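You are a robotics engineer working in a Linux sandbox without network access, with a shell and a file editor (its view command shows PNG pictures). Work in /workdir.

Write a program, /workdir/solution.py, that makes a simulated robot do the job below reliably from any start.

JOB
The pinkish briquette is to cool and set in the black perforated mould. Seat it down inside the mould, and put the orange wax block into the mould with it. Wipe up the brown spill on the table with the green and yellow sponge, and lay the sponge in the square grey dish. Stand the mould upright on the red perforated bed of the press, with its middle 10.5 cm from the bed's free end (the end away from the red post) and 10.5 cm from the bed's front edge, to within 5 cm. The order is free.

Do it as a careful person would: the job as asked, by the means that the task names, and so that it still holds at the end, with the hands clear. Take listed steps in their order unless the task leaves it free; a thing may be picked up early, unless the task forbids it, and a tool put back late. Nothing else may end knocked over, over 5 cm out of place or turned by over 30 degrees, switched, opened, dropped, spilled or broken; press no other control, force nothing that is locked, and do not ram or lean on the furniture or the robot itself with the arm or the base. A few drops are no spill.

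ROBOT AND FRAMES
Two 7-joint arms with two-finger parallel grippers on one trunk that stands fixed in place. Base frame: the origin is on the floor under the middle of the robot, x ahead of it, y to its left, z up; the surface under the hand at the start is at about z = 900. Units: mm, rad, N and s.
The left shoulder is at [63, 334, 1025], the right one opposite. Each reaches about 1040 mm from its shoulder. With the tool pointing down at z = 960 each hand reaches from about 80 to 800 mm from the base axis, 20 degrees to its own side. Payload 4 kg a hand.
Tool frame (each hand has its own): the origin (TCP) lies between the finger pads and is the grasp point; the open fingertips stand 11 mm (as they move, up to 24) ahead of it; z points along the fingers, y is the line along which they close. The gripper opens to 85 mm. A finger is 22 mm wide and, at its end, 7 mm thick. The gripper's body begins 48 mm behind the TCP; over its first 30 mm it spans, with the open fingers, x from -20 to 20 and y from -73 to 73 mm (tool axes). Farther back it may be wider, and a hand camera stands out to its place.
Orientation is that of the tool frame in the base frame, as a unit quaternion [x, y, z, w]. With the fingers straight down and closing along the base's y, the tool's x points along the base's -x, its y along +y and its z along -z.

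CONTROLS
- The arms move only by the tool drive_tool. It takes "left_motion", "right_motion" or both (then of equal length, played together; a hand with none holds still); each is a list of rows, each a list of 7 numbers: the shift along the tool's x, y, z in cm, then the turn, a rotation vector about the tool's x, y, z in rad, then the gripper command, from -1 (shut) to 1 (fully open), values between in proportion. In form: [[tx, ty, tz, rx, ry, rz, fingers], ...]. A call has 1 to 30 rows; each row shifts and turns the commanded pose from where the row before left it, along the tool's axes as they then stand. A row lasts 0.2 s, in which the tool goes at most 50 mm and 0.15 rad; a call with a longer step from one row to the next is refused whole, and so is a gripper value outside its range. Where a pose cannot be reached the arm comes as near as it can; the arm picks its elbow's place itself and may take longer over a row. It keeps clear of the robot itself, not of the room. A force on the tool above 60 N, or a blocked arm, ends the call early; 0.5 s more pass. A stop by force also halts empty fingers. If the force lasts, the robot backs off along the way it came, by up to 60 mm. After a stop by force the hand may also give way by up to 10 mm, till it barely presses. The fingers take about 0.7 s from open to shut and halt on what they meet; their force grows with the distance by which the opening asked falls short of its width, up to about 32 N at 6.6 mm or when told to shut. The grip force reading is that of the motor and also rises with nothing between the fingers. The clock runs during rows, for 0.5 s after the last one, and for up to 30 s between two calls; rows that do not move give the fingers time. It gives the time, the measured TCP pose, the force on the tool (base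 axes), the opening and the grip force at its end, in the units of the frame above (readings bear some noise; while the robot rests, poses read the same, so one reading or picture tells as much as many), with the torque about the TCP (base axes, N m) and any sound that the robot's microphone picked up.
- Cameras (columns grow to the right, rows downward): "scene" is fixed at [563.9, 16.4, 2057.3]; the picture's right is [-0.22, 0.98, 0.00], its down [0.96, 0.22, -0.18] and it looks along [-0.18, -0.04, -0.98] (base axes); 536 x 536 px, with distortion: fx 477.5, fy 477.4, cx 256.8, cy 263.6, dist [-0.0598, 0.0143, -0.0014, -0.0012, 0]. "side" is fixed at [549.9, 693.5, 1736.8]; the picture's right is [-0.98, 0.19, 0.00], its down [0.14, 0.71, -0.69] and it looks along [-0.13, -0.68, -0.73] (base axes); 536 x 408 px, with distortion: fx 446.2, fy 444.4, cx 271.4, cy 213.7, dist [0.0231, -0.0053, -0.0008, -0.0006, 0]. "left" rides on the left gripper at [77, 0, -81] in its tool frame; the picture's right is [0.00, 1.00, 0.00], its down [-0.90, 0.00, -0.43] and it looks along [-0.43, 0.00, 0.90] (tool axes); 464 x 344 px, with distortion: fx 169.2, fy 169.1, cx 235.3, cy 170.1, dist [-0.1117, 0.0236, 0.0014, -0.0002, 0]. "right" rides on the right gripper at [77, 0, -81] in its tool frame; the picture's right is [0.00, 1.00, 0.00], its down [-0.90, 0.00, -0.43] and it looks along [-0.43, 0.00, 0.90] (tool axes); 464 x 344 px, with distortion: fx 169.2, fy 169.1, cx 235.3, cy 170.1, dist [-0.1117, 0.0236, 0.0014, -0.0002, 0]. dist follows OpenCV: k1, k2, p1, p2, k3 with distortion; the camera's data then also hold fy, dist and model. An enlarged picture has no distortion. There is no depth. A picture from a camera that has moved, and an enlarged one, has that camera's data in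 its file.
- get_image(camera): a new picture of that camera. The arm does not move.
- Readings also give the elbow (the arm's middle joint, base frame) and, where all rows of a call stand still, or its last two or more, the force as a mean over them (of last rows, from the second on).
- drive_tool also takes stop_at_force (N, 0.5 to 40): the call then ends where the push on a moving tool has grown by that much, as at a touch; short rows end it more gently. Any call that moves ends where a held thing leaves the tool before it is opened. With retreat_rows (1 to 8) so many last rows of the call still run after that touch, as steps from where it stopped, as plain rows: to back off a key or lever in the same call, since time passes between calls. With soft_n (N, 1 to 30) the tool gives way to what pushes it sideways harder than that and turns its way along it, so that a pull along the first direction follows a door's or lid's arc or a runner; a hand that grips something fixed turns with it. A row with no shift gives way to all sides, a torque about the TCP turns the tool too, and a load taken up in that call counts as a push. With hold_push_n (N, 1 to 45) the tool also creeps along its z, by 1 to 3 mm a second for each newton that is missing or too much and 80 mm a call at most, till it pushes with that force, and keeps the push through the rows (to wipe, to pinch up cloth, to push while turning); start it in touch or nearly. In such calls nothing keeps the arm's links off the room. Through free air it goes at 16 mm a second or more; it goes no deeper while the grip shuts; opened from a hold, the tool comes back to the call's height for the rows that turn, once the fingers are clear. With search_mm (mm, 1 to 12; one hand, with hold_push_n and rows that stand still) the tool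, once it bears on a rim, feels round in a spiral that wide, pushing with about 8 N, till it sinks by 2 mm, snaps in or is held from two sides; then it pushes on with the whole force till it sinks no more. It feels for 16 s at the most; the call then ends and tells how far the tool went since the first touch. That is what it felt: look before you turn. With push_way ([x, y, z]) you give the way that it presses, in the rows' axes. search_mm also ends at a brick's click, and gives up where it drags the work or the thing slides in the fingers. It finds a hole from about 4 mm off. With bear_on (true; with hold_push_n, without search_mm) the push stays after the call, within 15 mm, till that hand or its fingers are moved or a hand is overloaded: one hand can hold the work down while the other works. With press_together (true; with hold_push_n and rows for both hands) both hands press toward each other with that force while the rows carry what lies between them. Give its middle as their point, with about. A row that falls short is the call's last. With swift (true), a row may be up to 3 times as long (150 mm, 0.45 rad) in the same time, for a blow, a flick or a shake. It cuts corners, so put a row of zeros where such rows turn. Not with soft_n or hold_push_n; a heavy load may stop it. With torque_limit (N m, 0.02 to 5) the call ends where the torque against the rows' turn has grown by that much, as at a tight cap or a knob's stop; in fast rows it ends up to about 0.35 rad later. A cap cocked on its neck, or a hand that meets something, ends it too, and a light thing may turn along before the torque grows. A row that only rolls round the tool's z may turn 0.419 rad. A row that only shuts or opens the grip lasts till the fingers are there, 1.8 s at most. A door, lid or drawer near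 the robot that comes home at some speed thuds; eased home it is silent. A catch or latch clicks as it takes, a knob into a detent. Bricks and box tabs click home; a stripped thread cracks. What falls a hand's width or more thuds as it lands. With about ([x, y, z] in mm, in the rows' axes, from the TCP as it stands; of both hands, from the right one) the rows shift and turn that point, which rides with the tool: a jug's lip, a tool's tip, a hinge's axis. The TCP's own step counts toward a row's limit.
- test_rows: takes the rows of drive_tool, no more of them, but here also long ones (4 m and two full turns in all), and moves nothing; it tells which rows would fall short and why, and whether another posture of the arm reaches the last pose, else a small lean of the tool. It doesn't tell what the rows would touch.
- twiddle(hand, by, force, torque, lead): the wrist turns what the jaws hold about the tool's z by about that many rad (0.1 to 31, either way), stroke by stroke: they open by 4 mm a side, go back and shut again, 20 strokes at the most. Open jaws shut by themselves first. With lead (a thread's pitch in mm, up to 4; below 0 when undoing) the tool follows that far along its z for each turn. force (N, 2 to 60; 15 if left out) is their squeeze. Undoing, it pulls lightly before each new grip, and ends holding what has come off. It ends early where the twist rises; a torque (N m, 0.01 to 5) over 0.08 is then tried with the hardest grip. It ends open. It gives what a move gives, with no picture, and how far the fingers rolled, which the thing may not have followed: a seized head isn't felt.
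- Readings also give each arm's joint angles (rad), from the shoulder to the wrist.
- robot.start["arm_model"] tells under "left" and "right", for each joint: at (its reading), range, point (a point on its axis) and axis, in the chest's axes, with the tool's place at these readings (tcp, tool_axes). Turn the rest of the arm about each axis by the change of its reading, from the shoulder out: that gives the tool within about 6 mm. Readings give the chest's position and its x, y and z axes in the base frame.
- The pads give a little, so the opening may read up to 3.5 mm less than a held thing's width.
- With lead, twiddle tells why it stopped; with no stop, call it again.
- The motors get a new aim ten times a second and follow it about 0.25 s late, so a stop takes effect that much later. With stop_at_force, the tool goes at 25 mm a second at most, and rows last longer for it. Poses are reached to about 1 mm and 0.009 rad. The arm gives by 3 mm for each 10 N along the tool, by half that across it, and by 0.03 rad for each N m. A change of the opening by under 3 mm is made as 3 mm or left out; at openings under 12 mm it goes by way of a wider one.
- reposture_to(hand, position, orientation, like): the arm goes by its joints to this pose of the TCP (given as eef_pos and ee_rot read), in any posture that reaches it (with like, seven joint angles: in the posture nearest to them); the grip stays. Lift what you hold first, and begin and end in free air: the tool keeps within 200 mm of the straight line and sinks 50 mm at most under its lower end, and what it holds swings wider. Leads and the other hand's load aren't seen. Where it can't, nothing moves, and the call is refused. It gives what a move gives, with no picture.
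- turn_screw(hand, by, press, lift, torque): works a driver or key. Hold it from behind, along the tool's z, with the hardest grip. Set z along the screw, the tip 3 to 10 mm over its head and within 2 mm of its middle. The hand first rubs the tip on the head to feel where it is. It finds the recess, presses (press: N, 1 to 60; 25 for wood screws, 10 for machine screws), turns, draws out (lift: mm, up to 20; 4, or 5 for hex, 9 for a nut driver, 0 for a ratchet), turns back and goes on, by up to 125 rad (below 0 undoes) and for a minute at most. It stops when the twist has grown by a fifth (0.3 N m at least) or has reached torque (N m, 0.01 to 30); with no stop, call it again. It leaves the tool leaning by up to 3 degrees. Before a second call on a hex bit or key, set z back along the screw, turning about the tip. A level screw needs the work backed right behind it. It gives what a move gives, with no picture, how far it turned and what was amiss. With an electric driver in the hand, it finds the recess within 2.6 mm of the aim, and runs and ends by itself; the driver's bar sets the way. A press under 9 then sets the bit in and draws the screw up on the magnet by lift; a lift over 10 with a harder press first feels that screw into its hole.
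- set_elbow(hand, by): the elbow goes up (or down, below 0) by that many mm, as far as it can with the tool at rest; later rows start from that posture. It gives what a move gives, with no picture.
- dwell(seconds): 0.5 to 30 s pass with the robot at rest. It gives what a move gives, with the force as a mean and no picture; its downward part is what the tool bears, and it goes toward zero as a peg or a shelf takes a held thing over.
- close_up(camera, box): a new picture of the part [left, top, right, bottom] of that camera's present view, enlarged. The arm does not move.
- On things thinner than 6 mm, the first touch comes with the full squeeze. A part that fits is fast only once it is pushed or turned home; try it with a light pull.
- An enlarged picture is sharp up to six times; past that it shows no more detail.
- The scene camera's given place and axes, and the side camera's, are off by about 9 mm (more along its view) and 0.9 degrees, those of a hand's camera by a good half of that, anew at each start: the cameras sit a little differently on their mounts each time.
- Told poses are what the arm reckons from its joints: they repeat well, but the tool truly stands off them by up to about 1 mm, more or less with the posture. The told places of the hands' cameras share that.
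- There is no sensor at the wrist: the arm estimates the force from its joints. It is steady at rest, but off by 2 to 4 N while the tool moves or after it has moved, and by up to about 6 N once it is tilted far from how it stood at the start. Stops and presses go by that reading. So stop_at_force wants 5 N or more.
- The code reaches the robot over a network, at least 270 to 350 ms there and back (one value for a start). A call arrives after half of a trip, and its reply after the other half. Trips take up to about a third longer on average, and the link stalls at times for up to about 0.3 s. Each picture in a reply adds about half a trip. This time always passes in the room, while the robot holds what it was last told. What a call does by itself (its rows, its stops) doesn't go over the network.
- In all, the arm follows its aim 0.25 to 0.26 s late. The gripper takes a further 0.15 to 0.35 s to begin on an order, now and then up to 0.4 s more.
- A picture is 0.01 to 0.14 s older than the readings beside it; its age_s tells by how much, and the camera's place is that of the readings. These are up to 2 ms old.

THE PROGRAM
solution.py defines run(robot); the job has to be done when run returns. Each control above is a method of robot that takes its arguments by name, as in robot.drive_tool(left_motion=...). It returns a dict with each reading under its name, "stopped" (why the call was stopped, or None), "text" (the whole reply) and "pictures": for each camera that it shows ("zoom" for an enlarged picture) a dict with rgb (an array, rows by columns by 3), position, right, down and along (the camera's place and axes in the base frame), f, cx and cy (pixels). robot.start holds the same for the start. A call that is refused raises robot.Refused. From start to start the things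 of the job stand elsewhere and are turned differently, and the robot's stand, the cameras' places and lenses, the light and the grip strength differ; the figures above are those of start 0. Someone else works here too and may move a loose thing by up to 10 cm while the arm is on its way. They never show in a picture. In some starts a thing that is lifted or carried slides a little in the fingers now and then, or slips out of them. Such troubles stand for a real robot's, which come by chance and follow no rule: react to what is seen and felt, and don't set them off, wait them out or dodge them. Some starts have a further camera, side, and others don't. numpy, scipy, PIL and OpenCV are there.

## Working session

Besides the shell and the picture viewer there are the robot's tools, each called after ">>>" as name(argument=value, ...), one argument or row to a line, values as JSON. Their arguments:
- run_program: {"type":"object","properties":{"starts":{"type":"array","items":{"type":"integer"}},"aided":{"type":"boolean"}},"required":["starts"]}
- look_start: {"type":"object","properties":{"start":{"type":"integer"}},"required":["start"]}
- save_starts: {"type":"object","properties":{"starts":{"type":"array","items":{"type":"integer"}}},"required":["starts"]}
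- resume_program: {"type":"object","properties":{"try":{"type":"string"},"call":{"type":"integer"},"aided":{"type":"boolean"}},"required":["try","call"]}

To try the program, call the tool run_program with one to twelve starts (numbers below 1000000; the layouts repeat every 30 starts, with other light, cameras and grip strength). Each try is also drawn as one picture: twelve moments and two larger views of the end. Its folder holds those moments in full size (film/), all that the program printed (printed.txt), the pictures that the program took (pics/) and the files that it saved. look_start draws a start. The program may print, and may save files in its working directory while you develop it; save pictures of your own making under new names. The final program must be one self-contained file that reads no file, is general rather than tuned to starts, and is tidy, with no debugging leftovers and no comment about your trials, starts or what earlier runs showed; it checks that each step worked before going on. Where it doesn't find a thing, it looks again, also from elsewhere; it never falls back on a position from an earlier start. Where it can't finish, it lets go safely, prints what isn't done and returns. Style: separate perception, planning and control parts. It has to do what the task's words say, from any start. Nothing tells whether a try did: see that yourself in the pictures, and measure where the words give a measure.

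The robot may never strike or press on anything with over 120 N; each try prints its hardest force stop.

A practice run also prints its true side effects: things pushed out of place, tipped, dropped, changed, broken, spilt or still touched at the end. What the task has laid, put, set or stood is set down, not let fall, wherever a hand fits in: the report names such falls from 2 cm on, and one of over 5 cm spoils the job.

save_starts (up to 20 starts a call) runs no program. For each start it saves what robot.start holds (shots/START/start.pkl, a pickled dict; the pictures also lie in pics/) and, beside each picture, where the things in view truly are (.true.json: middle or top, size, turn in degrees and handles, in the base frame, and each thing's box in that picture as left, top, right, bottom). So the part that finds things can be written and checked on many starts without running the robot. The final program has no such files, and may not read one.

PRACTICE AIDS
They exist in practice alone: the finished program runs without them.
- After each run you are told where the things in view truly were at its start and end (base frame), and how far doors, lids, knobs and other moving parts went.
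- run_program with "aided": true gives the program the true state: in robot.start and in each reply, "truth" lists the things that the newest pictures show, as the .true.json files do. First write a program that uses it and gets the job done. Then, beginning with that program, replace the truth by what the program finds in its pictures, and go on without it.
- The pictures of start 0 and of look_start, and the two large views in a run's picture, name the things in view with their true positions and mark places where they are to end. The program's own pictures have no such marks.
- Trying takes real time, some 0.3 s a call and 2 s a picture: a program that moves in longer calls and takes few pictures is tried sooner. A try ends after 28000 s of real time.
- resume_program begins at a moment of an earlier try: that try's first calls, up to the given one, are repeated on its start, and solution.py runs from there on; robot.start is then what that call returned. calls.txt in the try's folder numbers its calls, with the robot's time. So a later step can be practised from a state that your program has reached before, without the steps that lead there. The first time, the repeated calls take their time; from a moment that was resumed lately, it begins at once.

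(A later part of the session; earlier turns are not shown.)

View /workdir/dev/m0.png

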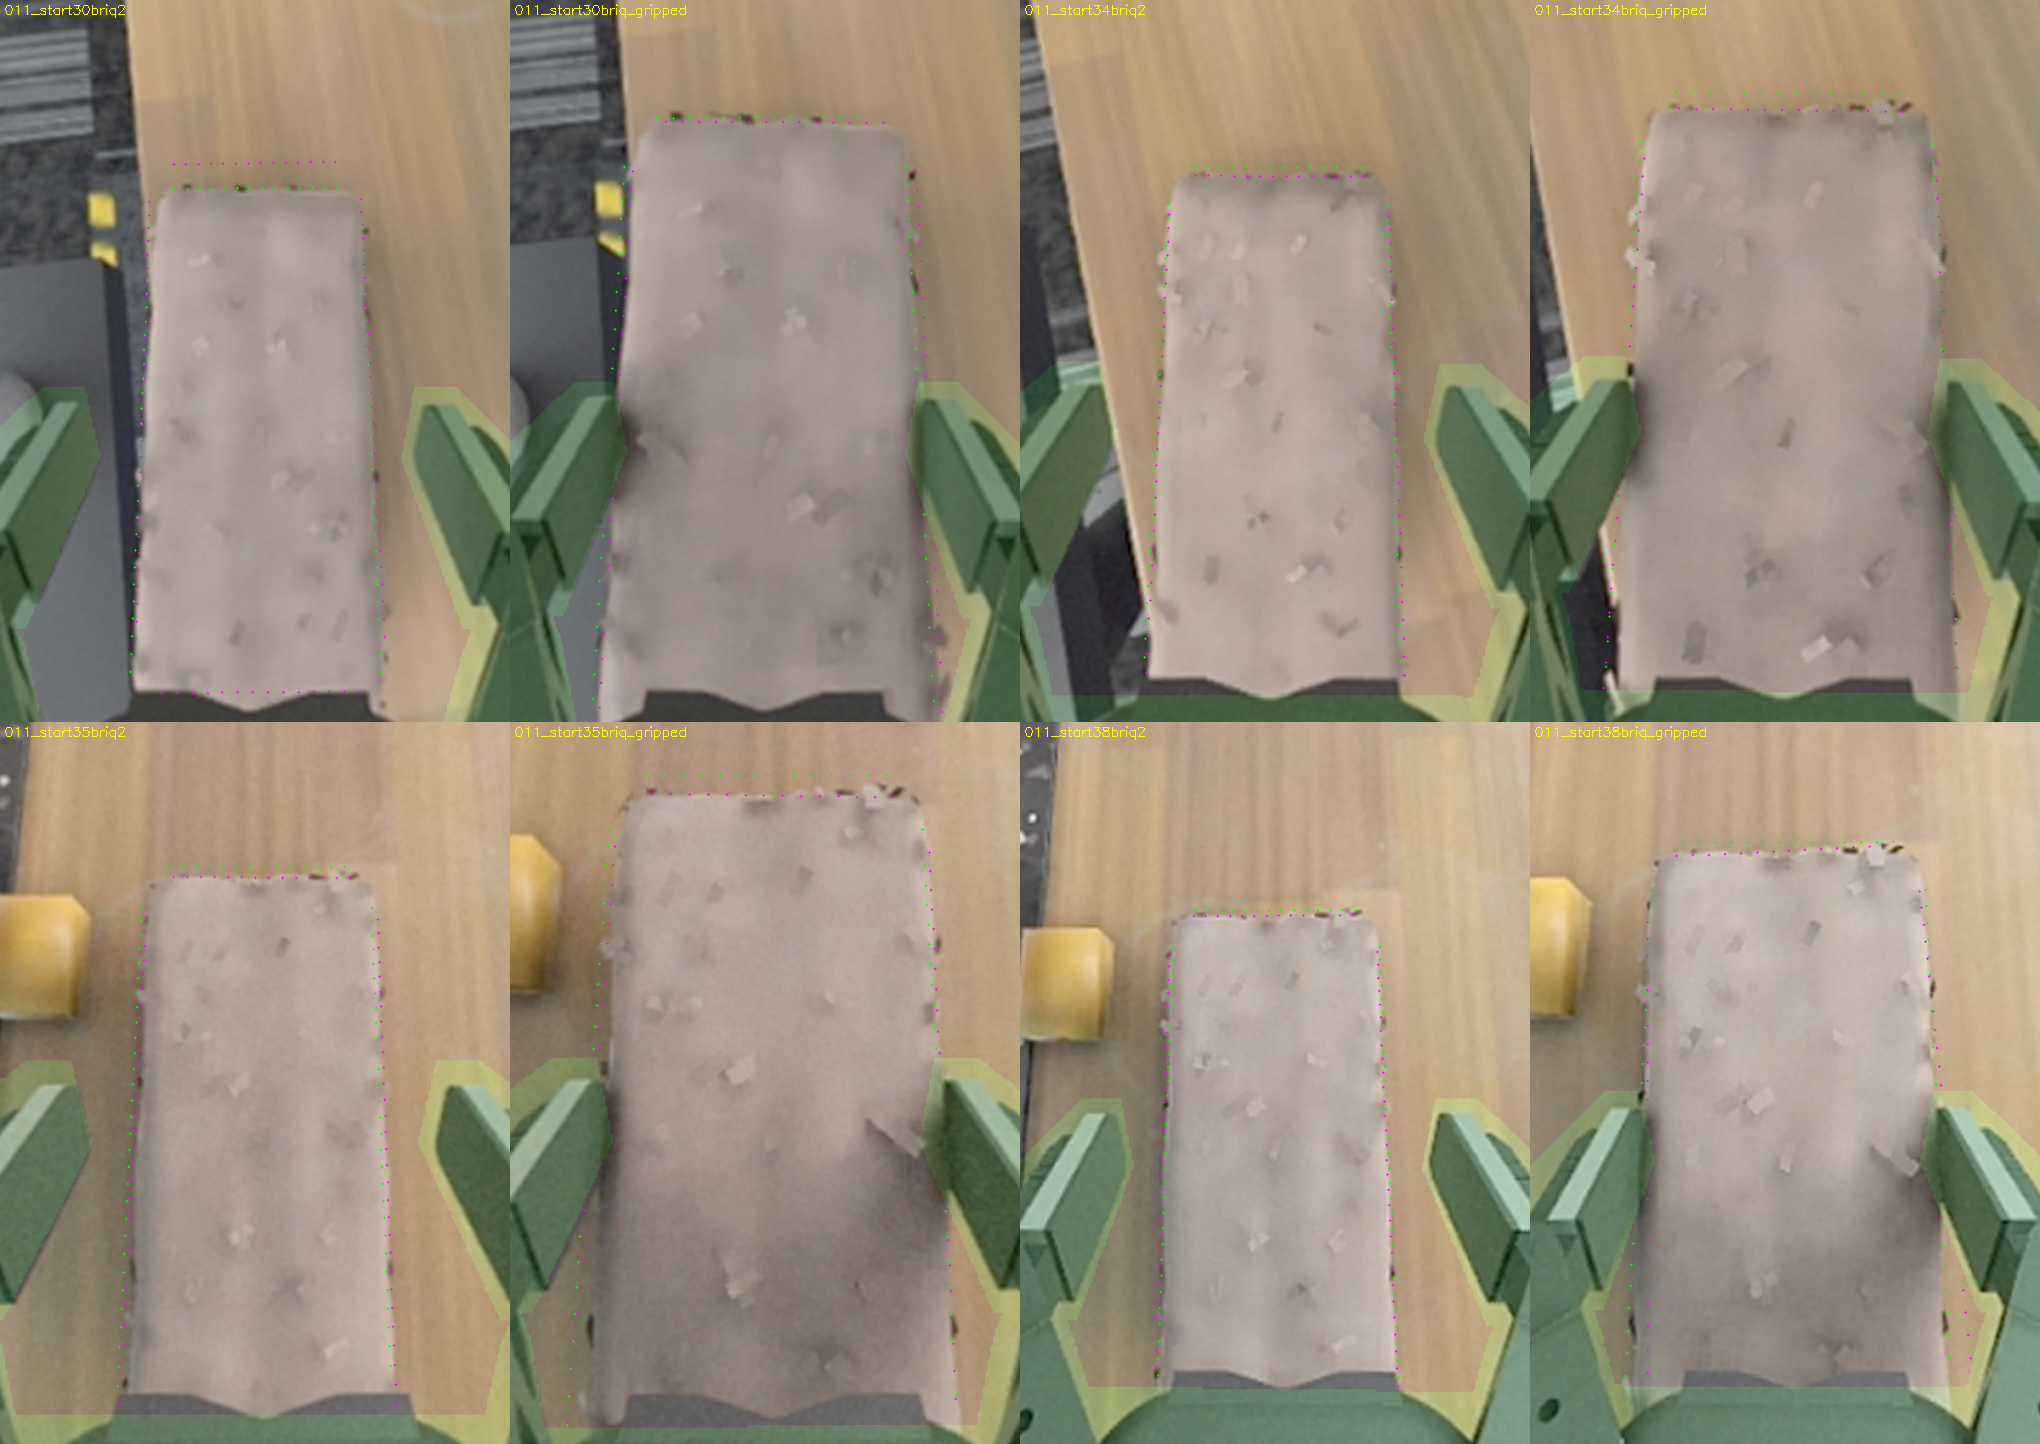

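View /workdir/dev/m1.png

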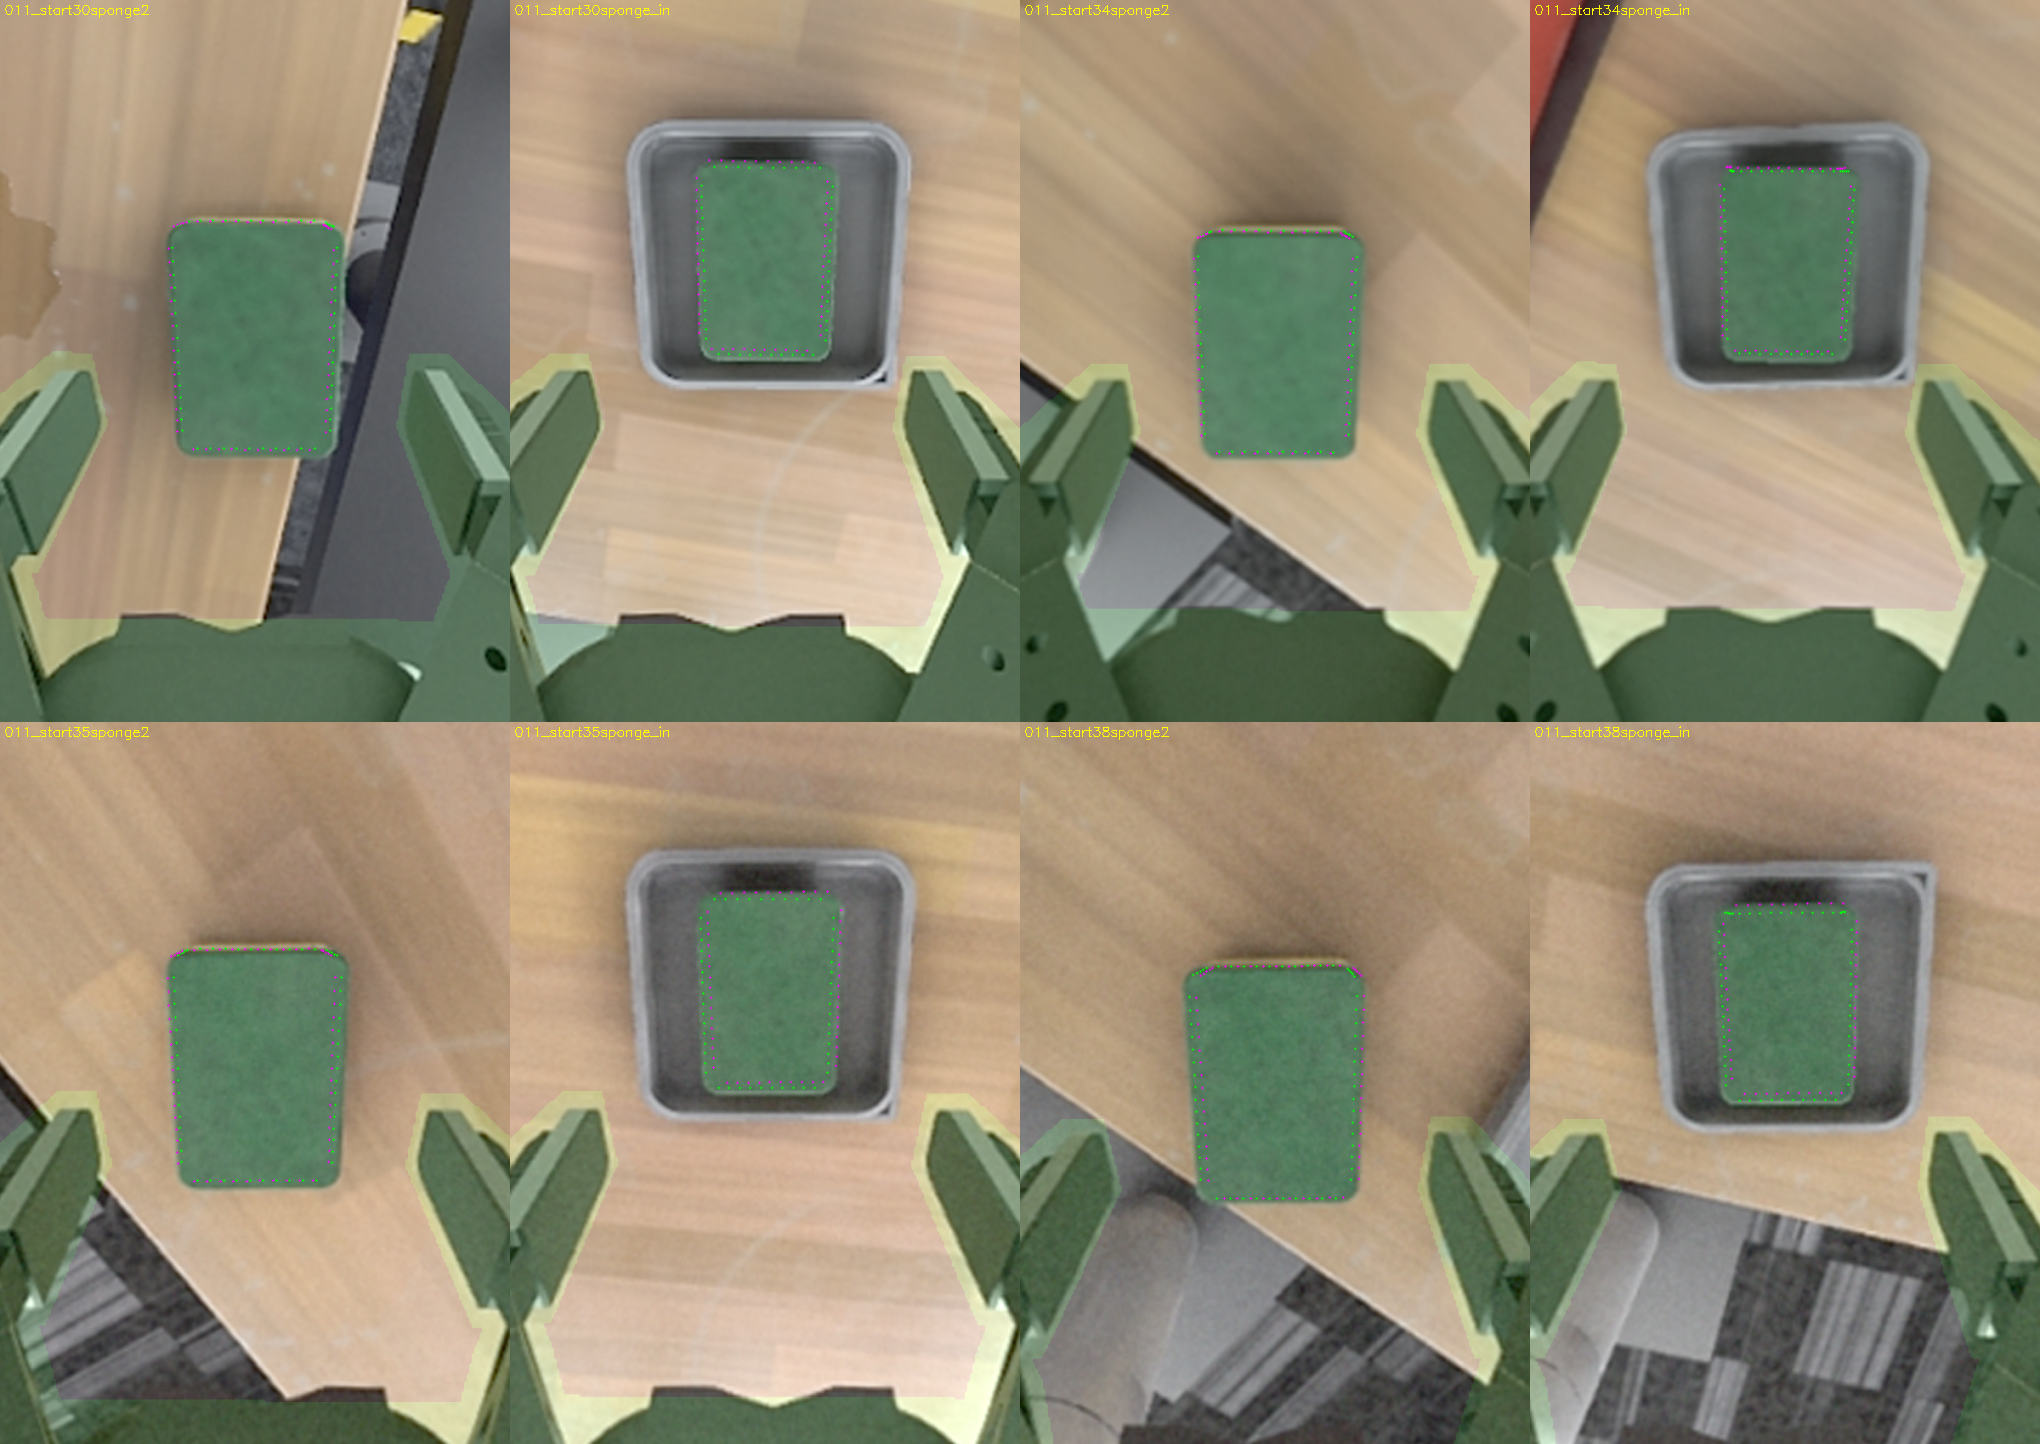

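```bash
cd /workdir; ls; ls dev dev/src runs; cat dev/build.sh; cat dev/src/a_head.py
```

```text
dev
pics
runs
shots
solution.py
start0
dev:
build.sh
cache_010_start2.pkl
cache_010_start3.pkl
cache_011_start30.pkl
cache_011_start31.pkl
cache_011_start34.pkl
cache_011_start35.pkl
cache_011_start36.pkl
cache_011_start37.pkl
cache_011_start38.pkl
cache_011_start40.pkl
cache_011_start41.pkl
cache_011_start43.pkl
cal.pkl
cal0.py
col.py
data.py
e1.py
e2.py
e3.py
e4.py
e5.py
e6.py
final.py
lib0.py
lib1.py
m.png
m0.png
m1.png
m2.png
mont.py
off.py
quiet.py
rec.py
show.py
src
t1.py
t2.py
t3.py
t4.py
t5.py
tab.py

dev/src:
a_head.py
b_perception.py

runs:
002_start0
003_start18
004_start16
005_start16
006_start0
006_start16
007_start0
007_start16
008_start1
008_start2
008_start3
008_start4
008_start5
008_start6
008_start7
008_start8
009_start1
009_start12
009_start5
009_start9
010_start2
010_start3
011_start30
011_start31
011_start34
011_start35
011_start36
011_start37
011_start38
011_start40
011_start41
011_start43
cd /workdir/dev; cat src/*.py > final.py
"""Stand the mould on the press, fill it with the briquette and the wax, and wipe up the spill.

Lengths are in mm and angles in degrees, in the base frame unless a name says otherwise.
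The parts are: shared geometry, perception, planning, control, and the job itself.
"""
import itertools
from dataclasses import dataclass, replace

import cv2
import numpy as np
from scipy.optimize import least_squares
from scipy.spatial import Delaunay, cKDTree
from scipy.spatial.transform import Rotation

# ======================================================================================
# Geometry and the things of the job
# ======================================================================================

TABLE = 900.0
UP = np.array([0.0, 0.0, 1.0])

# Colours are ranges of (log red/green, log blue/green, log green), less those of the table's wood.
WOOD = [((-0.09, 0.14), (-0.25, 0.13), (-0.9, 0.7))]
BLACK = [((-0.6, 0.25), (0.0, 0.8), (-9.0, -1.05))]
DARK = [((-0.6, -0.05), (0.16, 0.8), (-9.0, -0.45)), ((-0.6, 0.25), (0.0, 0.8), (-9.0, -1.4))]
GREY = [((-0.36, -0.17), (0.24, 0.46), (-1.0, 0.6))]
PINK = [((-0.16, -0.03), (0.13, 0.285), (-1.0, 0.6))]
ORANGE = [((-0.06, 0.22), (-1.0, -0.28), (-0.8, 0.8))]
GREEN = [((-1.05, -0.45), (-0.35, 0.15), (-1.3, 0.2))]
YELLOW = [((-0.5, -0.08), (-2.5, -0.2), (-1.2, 0.9))]
RED = [((0.35, 2.0), (0.0, 0.6), (-1.9, 0.3))]
BLUE = [((-1.2, -0.42), (0.3, 0.7), (-0.6, 0.9))]
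BROWN = [((0.04, 0.17), (-0.33, -0.1), (-0.6, -0.08))]


@dataclass(frozen=True, eq=False)
class Thing:
    """A box-like thing: length, width and height, the radius of its edges, and its colours."""
    name: str
    size: tuple
    rounding: float
    colours: list
    edge_colours: list = None


MOULD = Thing("mould", (196, 96, 100), 0, BLACK, DARK)
BRIQUETTE = Thing("briquette", (178, 80, 57), 5, PINK)
WAX = Thing("wax block", (50, 35, 22), 1, ORANGE)
SPONGE = Thing("sponge", (90, 60, 32), 3, GREEN + YELLOW)
DISH = Thing("dish", (130, 130, 25), 4, GREY)
BED = Thing("press bed", (483, 213, 45), 0, RED)

MOULD_WALL = 4.0
HANDLE_REACH, HANDLE_HEIGHT = 36.0, 80.0
GOAL_MARGIN = 105.0


def direction(angle):
    return np.array([np.cos(np.radians(angle)), np.sin(np.radians(angle)), 0.0])


def turn(axis, angle):
    return Rotation.from_euler(axis, angle, degrees=True).as_matrix()


def nearest_turn(angle, wanted, period=180.0):
    """The angle, give or take whole periods, that lies nearest to the wanted one."""
    return angle + period * round((wanted - angle) / period)


def at_height(point, z):
    return np.array([point[0], point[1], z], float)


def flat_distance(a, b):
    return float(np.hypot(a[0] - b[0], a[1] - b[1]))


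@dataclass(frozen=True, eq=False)
class Box:
    """Where a thing is: its middle, and its length, width and height axes as columns."""
    thing: Thing
    centre: np.ndarray
    axes: np.ndarray

    @classmethod
    def standing(cls, thing, point, yaw, support):
        return cls(thing, at_height(point, support + thing.size[2] / 2), turn("z", yaw))

    @property
    def half(self):
        return np.array(self.thing.size) / 2

    @property
    def yaw(self):
        return float(np.degrees(np.arctan2(self.axes[1, 0], self.axes[0, 0])))

    @property
    def top(self):
        return float(self.centre[2] + np.abs(self.axes[2]) @ self.half)

    @property
    def bottom(self):
        return float(self.centre[2] - np.abs(self.axes[2]) @ self.half)

    def to_base(self, local):
        return self.centre + np.asarray(local, float) @ self.axes.T

    def to_local(self, points):
        return (np.asarray(points, float) - self.centre) @ self.axes

    def covers(self, points, margin=0.0):
        """Whether the points lie over the thing's outline, widened by the margin."""
        return np.all(np.abs(self.to_local(points)[..., :2]) <= self.half[:2] + margin, axis=-1)

    def moved(self, shift=(0, 0, 0), spin=(0, 0, 0)):
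        """The box shifted along and turned about its own axes."""
        rotation = Rotation.from_rotvec(spin, degrees=True).as_matrix()
        return Box(self.thing, self.to_base(shift), self.axes @ rotation)


def fingertip_lead(opening):
    """How far the fingertips stand ahead of the TCP."""
    return float(np.interp(opening, [0, 25, 50, 70, 80, 85], [24, 23.5, 20.5, 16, 13, 11]))
```

```bash
cd /workdir; cat dev/src/b_perception.py
```

```text
# ======================================================================================
# Perception
# ======================================================================================

class Grid:
    """A level raster over the table; rows run along x, columns along y."""

    def __init__(self, low, high, step):
        self.low, self.step = np.array(low[:2], float), step
        spans = [np.arange(low[i], high[i], step) for i in (0, 1)]
        self.xy = np.stack(np.meshgrid(*spans, indexing="ij"), axis=-1)

    @classmethod
    def around(cls, point, radius, step):
        return cls(np.array(point[:2]) - radius, np.array(point[:2]) + radius, step)

    @classmethod
    def workspace(cls, step):
        return cls((100, -850), (1050, 850), step)

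    def points(self, z):
        return np.dstack([self.xy, np.full(self.xy.shape[:2], z)])


def log_colour(rgb):
    red, green, blue = np.moveaxis(np.log(rgb.astype(np.float32) + 6), -1, 0)
    return np.dstack([red - green, blue - green, green])


def gripper_parts(opening):
    """Corner points of convex parts that enclose the gripper, in the tool's axes."""
    tip, gap = fingertip_lead(opening), opening / 2

    def section(half_x, y_from, y_to, z):
        return [(x, y, z) for x in (-half_x, half_x) for y in (y_from, y_to)]

    finger = section(12, gap - 1, gap + 9, tip + 1) + section(13, gap - 1, gap + 17, tip - 40)
    links = section(19, gap, gap + 29, tip - 41) + section(20, 10, 73, -74)
    palm = section(20, -40, 40, -55) + section(38, -45, 45, -76)
    parts = [np.array(part, float) for part in (finger, links, palm)]
    return parts + [part * [1, -1, 1] for part in parts[:2]]


class View:
    """A picture without lens distortion, with its camera's place and what of it shows the room."""

    def __init__(self, picture, tool=None, mount=np.zeros(6), wood=None):
        self.tool = tool
        self.origin = np.array(picture["position"], float)
        self.axes = np.array([picture[axis] for axis in ("right", "down", "along")], float).T
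        if tool is not None:
            self.origin = self.origin + tool.axes @ mount[:3]
            correction = Rotation.from_rotvec(mount[3:], degrees=True).as_matrix()
            self.axes = tool.axes @ correction @ tool.axes.T @ self.axes
        self._undistort(picture)
        if tool is not None:
            self._hide_gripper()
        self.tone = log_colour(cv2.GaussianBlur(self.rgb, (0, 0), 0.6))
        self.wood = self._wood_colour() if wood is None else wood
        self.tone -= self.wood
        self._masks = {}

    def _undistort(self, picture):
        rgb = np.ascontiguousarray(picture["rgb"], dtype=np.uint8)
        pad = 30
        self.focal = float(picture["f"])
        self.middle = np.array([picture["cx"] + pad, picture["cy"] + pad])
        lens = np.array([[self.focal, 0, picture["cx"]],
                         [0, picture.get("fy", self.focal), picture["cy"]], [0, 0, 1]])
        ideal = np.array([[self.focal, 0, self.middle[0]], [0, self.focal, self.middle[1]], [0, 0, 1]])
        height, width = rgb.shape[:2]
        u, v = cv2.initUndistortRectifyMap(lens, np.array(picture.get("dist", np.zeros(5)), float), None,
                                           ideal, (width + 2 * pad, height + 2 * pad), cv2.CV_32FC1)
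        self.rgb = cv2.remap(rgb, u, v, cv2.INTER_CUBIC, borderMode=cv2.BORDER_REPLICATE)
        self.seen = ((u > 1) & (u < width - 2) & (v > 1) & (v < height - 2)).astype(np.float32)

    def _hide_gripper(self):
        for part in gripper_parts(self.tool.opening):
            self.hide(self.tool.position + part @ self.tool.axes.T)

    def hide(self, corners):
        """Leave out what lies behind the convex body with these corners."""
        pixels = np.round(self.project(corners)).astype(np.int32)
        cv2.fillConvexPoly(self.seen, cv2.convexHull(pixels), 0.0)

    def _wood_colour(self):
        points = Grid.workspace(8).points(TABLE)
        tones = self.sample(self.tone, points)[self.shows(points)]
        warm = (tones[:, 0] > 0.08) & (tones[:, 0] < 0.5) & (tones[:, 1] < -0.15)
        return np.median(tones[warm], axis=0) if warm.any() else np.float32([0.25, -0.33, 4.8])

    def depth(self, points):
        return (points - self.origin) @ self.axes[:, 2]

    def project(self, points):
        local = (points - self.origin) @ self.axes
        return self.middle + self.focal * local[..., :2] / np.maximum(local[..., 2:], 5.0)

    @staticmethod
    def pick(image, pixels):
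        table = np.float32(pixels).reshape(len(pixels), -1, 2)
        values = cv2.remap(image, table[..., 0], table[..., 1], cv2.INTER_LINEAR)
        return values.reshape(pixels.shape[:-1] + image.shape[2:])

    def sample(self, image, points):
        return self.pick(image, self.project(points))

    def shows(self, points):
        return (self.depth(points) > 10) & (self.sample(self.seen, points) > 0.99)

    def mask(self, colours):
        key = tuple(colours)
        if key not in self._masks:
            hits = [cv2.inRange(self.tone, *map(tuple, np.transpose(ranges))) for ranges in colours]
            self._masks[key] = np.float32(np.any(hits, axis=0))
        return self._masks[key]


def colour_share(views, colours, points):
    """For each point, the share of the views that show it in these colours, and how many show it."""
    shown = [view.shows(points) for view in views]
    hits = sum(view.sample(view.mask(colours), points) * seen for view, seen in zip(views, shown))
    count = np.sum(shown, axis=0)
    return np.float32(hits / np.maximum(count, 1)), count


def table_features(view, grid):
    """Upright SIFT features of the view laid flat on the table: their places and descriptors."""
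    points = grid.points(TABLE + 10)
    flat = view.sample(cv2.cvtColor(view.rgb, cv2.COLOR_RGB2GRAY), points)
    usable = cv2.erode(np.uint8(view.shows(points)), np.ones((11, 11), np.uint8))
    sift = cv2.SIFT_create(contrastThreshold=0.01)
    keys = list({key.pt: key for key in sift.detect(flat, usable)}.values())
    for key in keys:
        key.angle = 0
    keys, descriptors = sift.compute(flat, keys)
    places = [at_height(grid.low + grid.step * np.array(key.pt[::-1]), TABLE + 10) for key in keys]
    return np.array(places), descriptors


def matching_places(first, second):
    """The places of the features that two flattened views have in common."""
    (places_a, looks_a), (places_b, looks_b) = first, second
    if min(len(places_a), len(places_b)) < 2:
        return np.zeros((0, 3)), np.zeros((0, 3))
    unlike = np.sqrt(np.abs((looks_a ** 2).sum(1)[:, None] + (looks_b ** 2).sum(1) - 2 * looks_a @ looks_b.T))
    unlike[np.linalg.norm(places_a[:, None] - places_b, axis=-1) > 70] = 1e4
    best, (lowest, runner_up) = unlike.argmin(1), np.sort(unlike, axis=1)[:, :2].T
    good = (lowest < 0.75 * runner_up) & (lowest < 250) & (unlike.argmin(0)[best] == np.arange(len(best)))
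    return places_a[good], places_b[best[good]]


def calibrate_mount(views):
    """The shift and turn of a hand camera on its mount that make its lines of sight meet."""
    grid = Grid.workspace(1.5)
    features = [table_features(view, grid) for view in views]
    pairs = [(views[i], views[j], *matching_places(features[i], features[j]))
             for i, j in itertools.combinations(range(len(views)), 2)]

    def sight(view, places, mount):
        tool = view.tool.axes
        correction = tool @ Rotation.from_rotvec(mount[3:], degrees=True).as_matrix() @ tool.T
        return view.origin + tool @ mount[:3], (places - view.origin) @ correction.T

    def misses(mount, noise):
        gaps = [noise * mount / [6, 6, 6, 0.6, 0.6, 0.6]]
        for view_a, view_b, places_a, places_b in pairs:
            (origin_a, rays_a), (origin_b, rays_b) = sight(view_a, places_a, mount), sight(view_b, places_b, mount)
            across = np.cross(rays_a, rays_b)
            gaps.append(across @ (origin_b - origin_a) / np.linalg.norm(across, axis=1))
        return np.concatenate(gaps)

    mount = np.zeros(6)
    for noise in (4.0, 1.5, 0.7):
        mount = least_squares(misses, mount, args=(noise,), loss="cauchy", f_scale=noise).x
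    return mount, int(np.sum(np.abs(misses(mount, 1.0)[6:]) < 1.5))


def outline_kernel(thing, yaw, step):
    """Masks of a thing's top and of a band round it."""
    band, gap = 16.0, 4.0
    reach = int((np.hypot(*thing.size[:2]) / 2 + band + gap) / step) + 1
    offsets = np.stack(np.meshgrid(*[np.arange(-reach, reach + 1) * step] * 2, indexing="ij"), axis=-1)
    beyond = np.max(np.abs(offsets @ turn("z", yaw)[:2, :2]) - np.array(thing.size[:2]) / 2, axis=-1)
    return np.float32(beyond < -gap / 2), np.float32((beyond > gap) & (beyond < gap + band))


def search(views, thing, support, grid, allowed):
    """Rough places where the thing's colour fills its outline and stops there, the best first."""
    points = grid.points(support + 0.8 * thing.size[2])
    share, count = colour_share(views, thing.colours, points)
    seen = np.float32(count > 0)
    best_score, best_yaw = np.full(seen.shape, -1.0), np.zeros(seen.shape)
    for yaw in np.arange(0, 90 if thing.size[0] == thing.size[1] else 180, 7.5):
        inside, band = (cv2.filter2D(share * seen + doubt * (1 - seen), -1, kernel / kernel.sum())
                        for kernel, doubt in zip(outline_kernel(thing, yaw, grid.step), (0.4, 0.3)))
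        score = inside - 0.7 * band
        best_yaw = np.where(score > best_score, yaw, best_yaw)
        best_score = np.maximum(score, best_score)
    best_score[~allowed(points)] = -1.0
    places = []
    while len(places) < 3 and best_score.max() > 0.3:
        cell = np.unravel_index(best_score.argmax(), best_score.shape)
        places.append(Box.standing(thing, points[cell], best_yaw[cell], support))
        best_score[np.linalg.norm(points - points[cell], axis=-1) < thing.size[1] / 2] = -1.0
    return places


def silhouette(view, box):
    """Points on the box's outline as seen in the view: local places, pixels and outward normals."""
    half = box.half - box.thing.rounding
    eye = box.to_local(view.origin)
    places, along = [], []
    for axis in range(3):
        i, j = (axis + 1) % 3, (axis + 2) % 3
        for sign_i, sign_j in itertools.product((-1, 1), repeat=2):
            if (sign_i * eye[i] > half[i]) != (sign_j * eye[j] > half[j]):
                edge = np.zeros((int(np.clip(half[axis] / 2.5, 4, 30)), 3))
                edge[:, axis] = np.linspace(-0.88, 0.88, len(edge)) * half[axis]
                edge[:, i], edge[:, j] = sign_i * half[i], sign_j * half[j]
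                places.append(edge)
                along.append(np.tile(box.axes[:, axis], (len(edge), 1)))
    if not places:
        return np.zeros((0, 3)), np.zeros((0, 2)), np.zeros((0, 2))
    places, along = np.vstack(places), np.vstack(along)
    points = box.to_base(places)
    across = np.cross(points - view.origin, along)
    across *= np.sign(np.sum(across * (points - box.centre), axis=1))[:, None]
    normals = across @ view.axes[:, :2]
    normals /= np.linalg.norm(normals, axis=1, keepdims=True) + 1e-9
    across /= np.linalg.norm(across, axis=1, keepdims=True) + 1e-9
    points = points + box.thing.rounding * across
    keep = view.shows(points)
    return box.to_local(points)[keep], view.project(points)[keep], normals[keep]


def find_edges(view, box, colours, reach):
    """Where the thing's colour ends, within reach (mm) of its outline, and how many spots were tried."""
    places, pixels, normals = silhouette(view, box)
    if not len(places):
        return places, pixels, normals, 0
    span = max(reach * view.focal / np.median(view.depth(box.to_base(places))), 1.5)
    flank = 6
    steps = np.arange(-round(2 * span) - flank, round(2 * span) + flank + 1) / 2
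    lines = pixels[:, None] + steps[None, :, None] * normals[:, None]
    inside = view.pick(view.mask(colours), lines)
    seen = view.pick(view.seen, lines) > 0.99
    change = np.linalg.norm(np.gradient(view.pick(view.rgb, lines).astype(np.float32), axis=1), axis=-1)
    middle = np.cumsum(np.where(seen, inside - 0.5, 0), axis=1)[:, flank:-flank].argmax(axis=1) + flank
    rows = np.arange(len(places))[:, None]
    window = middle[:, None] + np.arange(-flank, flank + 1)
    before, after = inside[rows, window[:, :flank]].mean(1), inside[rows, window[:, flank + 1:]].mean(1)
    found = (before - after > 0.5) & seen[rows, window].all(1)
    weights = change[rows, window[:, 2:-2]] ** 3 + 1e-6
    offsets = np.sum(weights * steps[window[:, 2:-2]], axis=1) / weights.sum(1)
    edges = pixels + offsets[:, None] * normals
    return places[found], edges[found], normals[found], len(places)


ON_LEVEL = (0, 1, 5)     # free to shift along its length and width, and to turn about its height
IN_JAWS = (0, 2, 4)      # free to shift along its length and height, and to turn about its width


def fit(views, box, freedom=ON_LEVEL):
    """Fit the box's outline to the edges in the views; gives the box and the share of edges that agree."""
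    def varied(start, values):
        motion = np.zeros(6)
        motion[list(freedom)] = values
        return start.moved(motion[:3], motion[3:])

    def misses(values, start, edges):
        trial = varied(start, values)
        gaps = [np.sum((view.project(trial.to_base(places)) - pixels) * normals, axis=1)
                for view, (places, pixels, normals, _) in zip(views, edges)]
        return np.concatenate(gaps + [0.03 * values])

    thing, agreement = box.thing, 0.0
    for reach in (22, 14, 9, 6, 3):
        colours = thing.edge_colours if thing.edge_colours and reach < 9 else thing.colours
        edges = [find_edges(view, box, colours, min(reach, thing.size[1] / 3)) for view in views]
        values = least_squares(misses, np.zeros(len(freedom)), args=(box, edges),
                               loss="cauchy", f_scale=max(reach / 4, 0.7)).x
        gaps = misses(values, box, edges)[:-len(freedom)]
        agreement = np.sum(np.abs(gaps) < 1.6) / max(sum(tried for *_, tried in edges), 30)
        box = varied(box, values)
    return box, float(agreement)


def filling(views, box):
    """The share of the thing's top that has its colour, where the views show enough of it."""
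    spread = np.linspace(-0.8, 0.8, 9)
    points = box.to_base(np.array([(x, y, 1.0) for x in spread for y in spread]) * box.half)
    share, count = colour_share(views, box.thing.colours, points)
    return float(share[count > 0].mean()) if np.mean(count > 0) > 0.25 else 0.0


def locate(views, thing, support, grid, allowed):
    """The thing standing on the given level within the grid, or None."""
    best, best_score = None, 0.0
    for guess in search(views, thing, support, grid, allowed):
        box, agreement = fit(views, guess)
        filled = filling(views, box)
        if agreement > 0.3 and filled > 0.6 and agreement + filled > best_score:
            best, best_score = box, agreement + filled
    return best


def table_outline(views):
    """A test that tells which points lie over the table."""
    grid = Grid.workspace(8)
    share, _ = colour_share(views, WOOD, grid.points(TABLE))
    wood = cv2.morphologyEx(np.uint8(share > 0.5), cv2.MORPH_OPEN, np.ones((3, 3), np.uint8))
    _, labels, stats, _ = cv2.connectedComponentsWithStats(wood)
    large = 1 + np.flatnonzero(stats[1:, cv2.CC_STAT_AREA] > 0.25 * stats[1:, cv2.CC_STAT_AREA].max())
    hull = Delaunay(grid.xy[np.isin(labels, large)])
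    return lambda points: hull.find_simplex(points[..., :2]) >= 0
```

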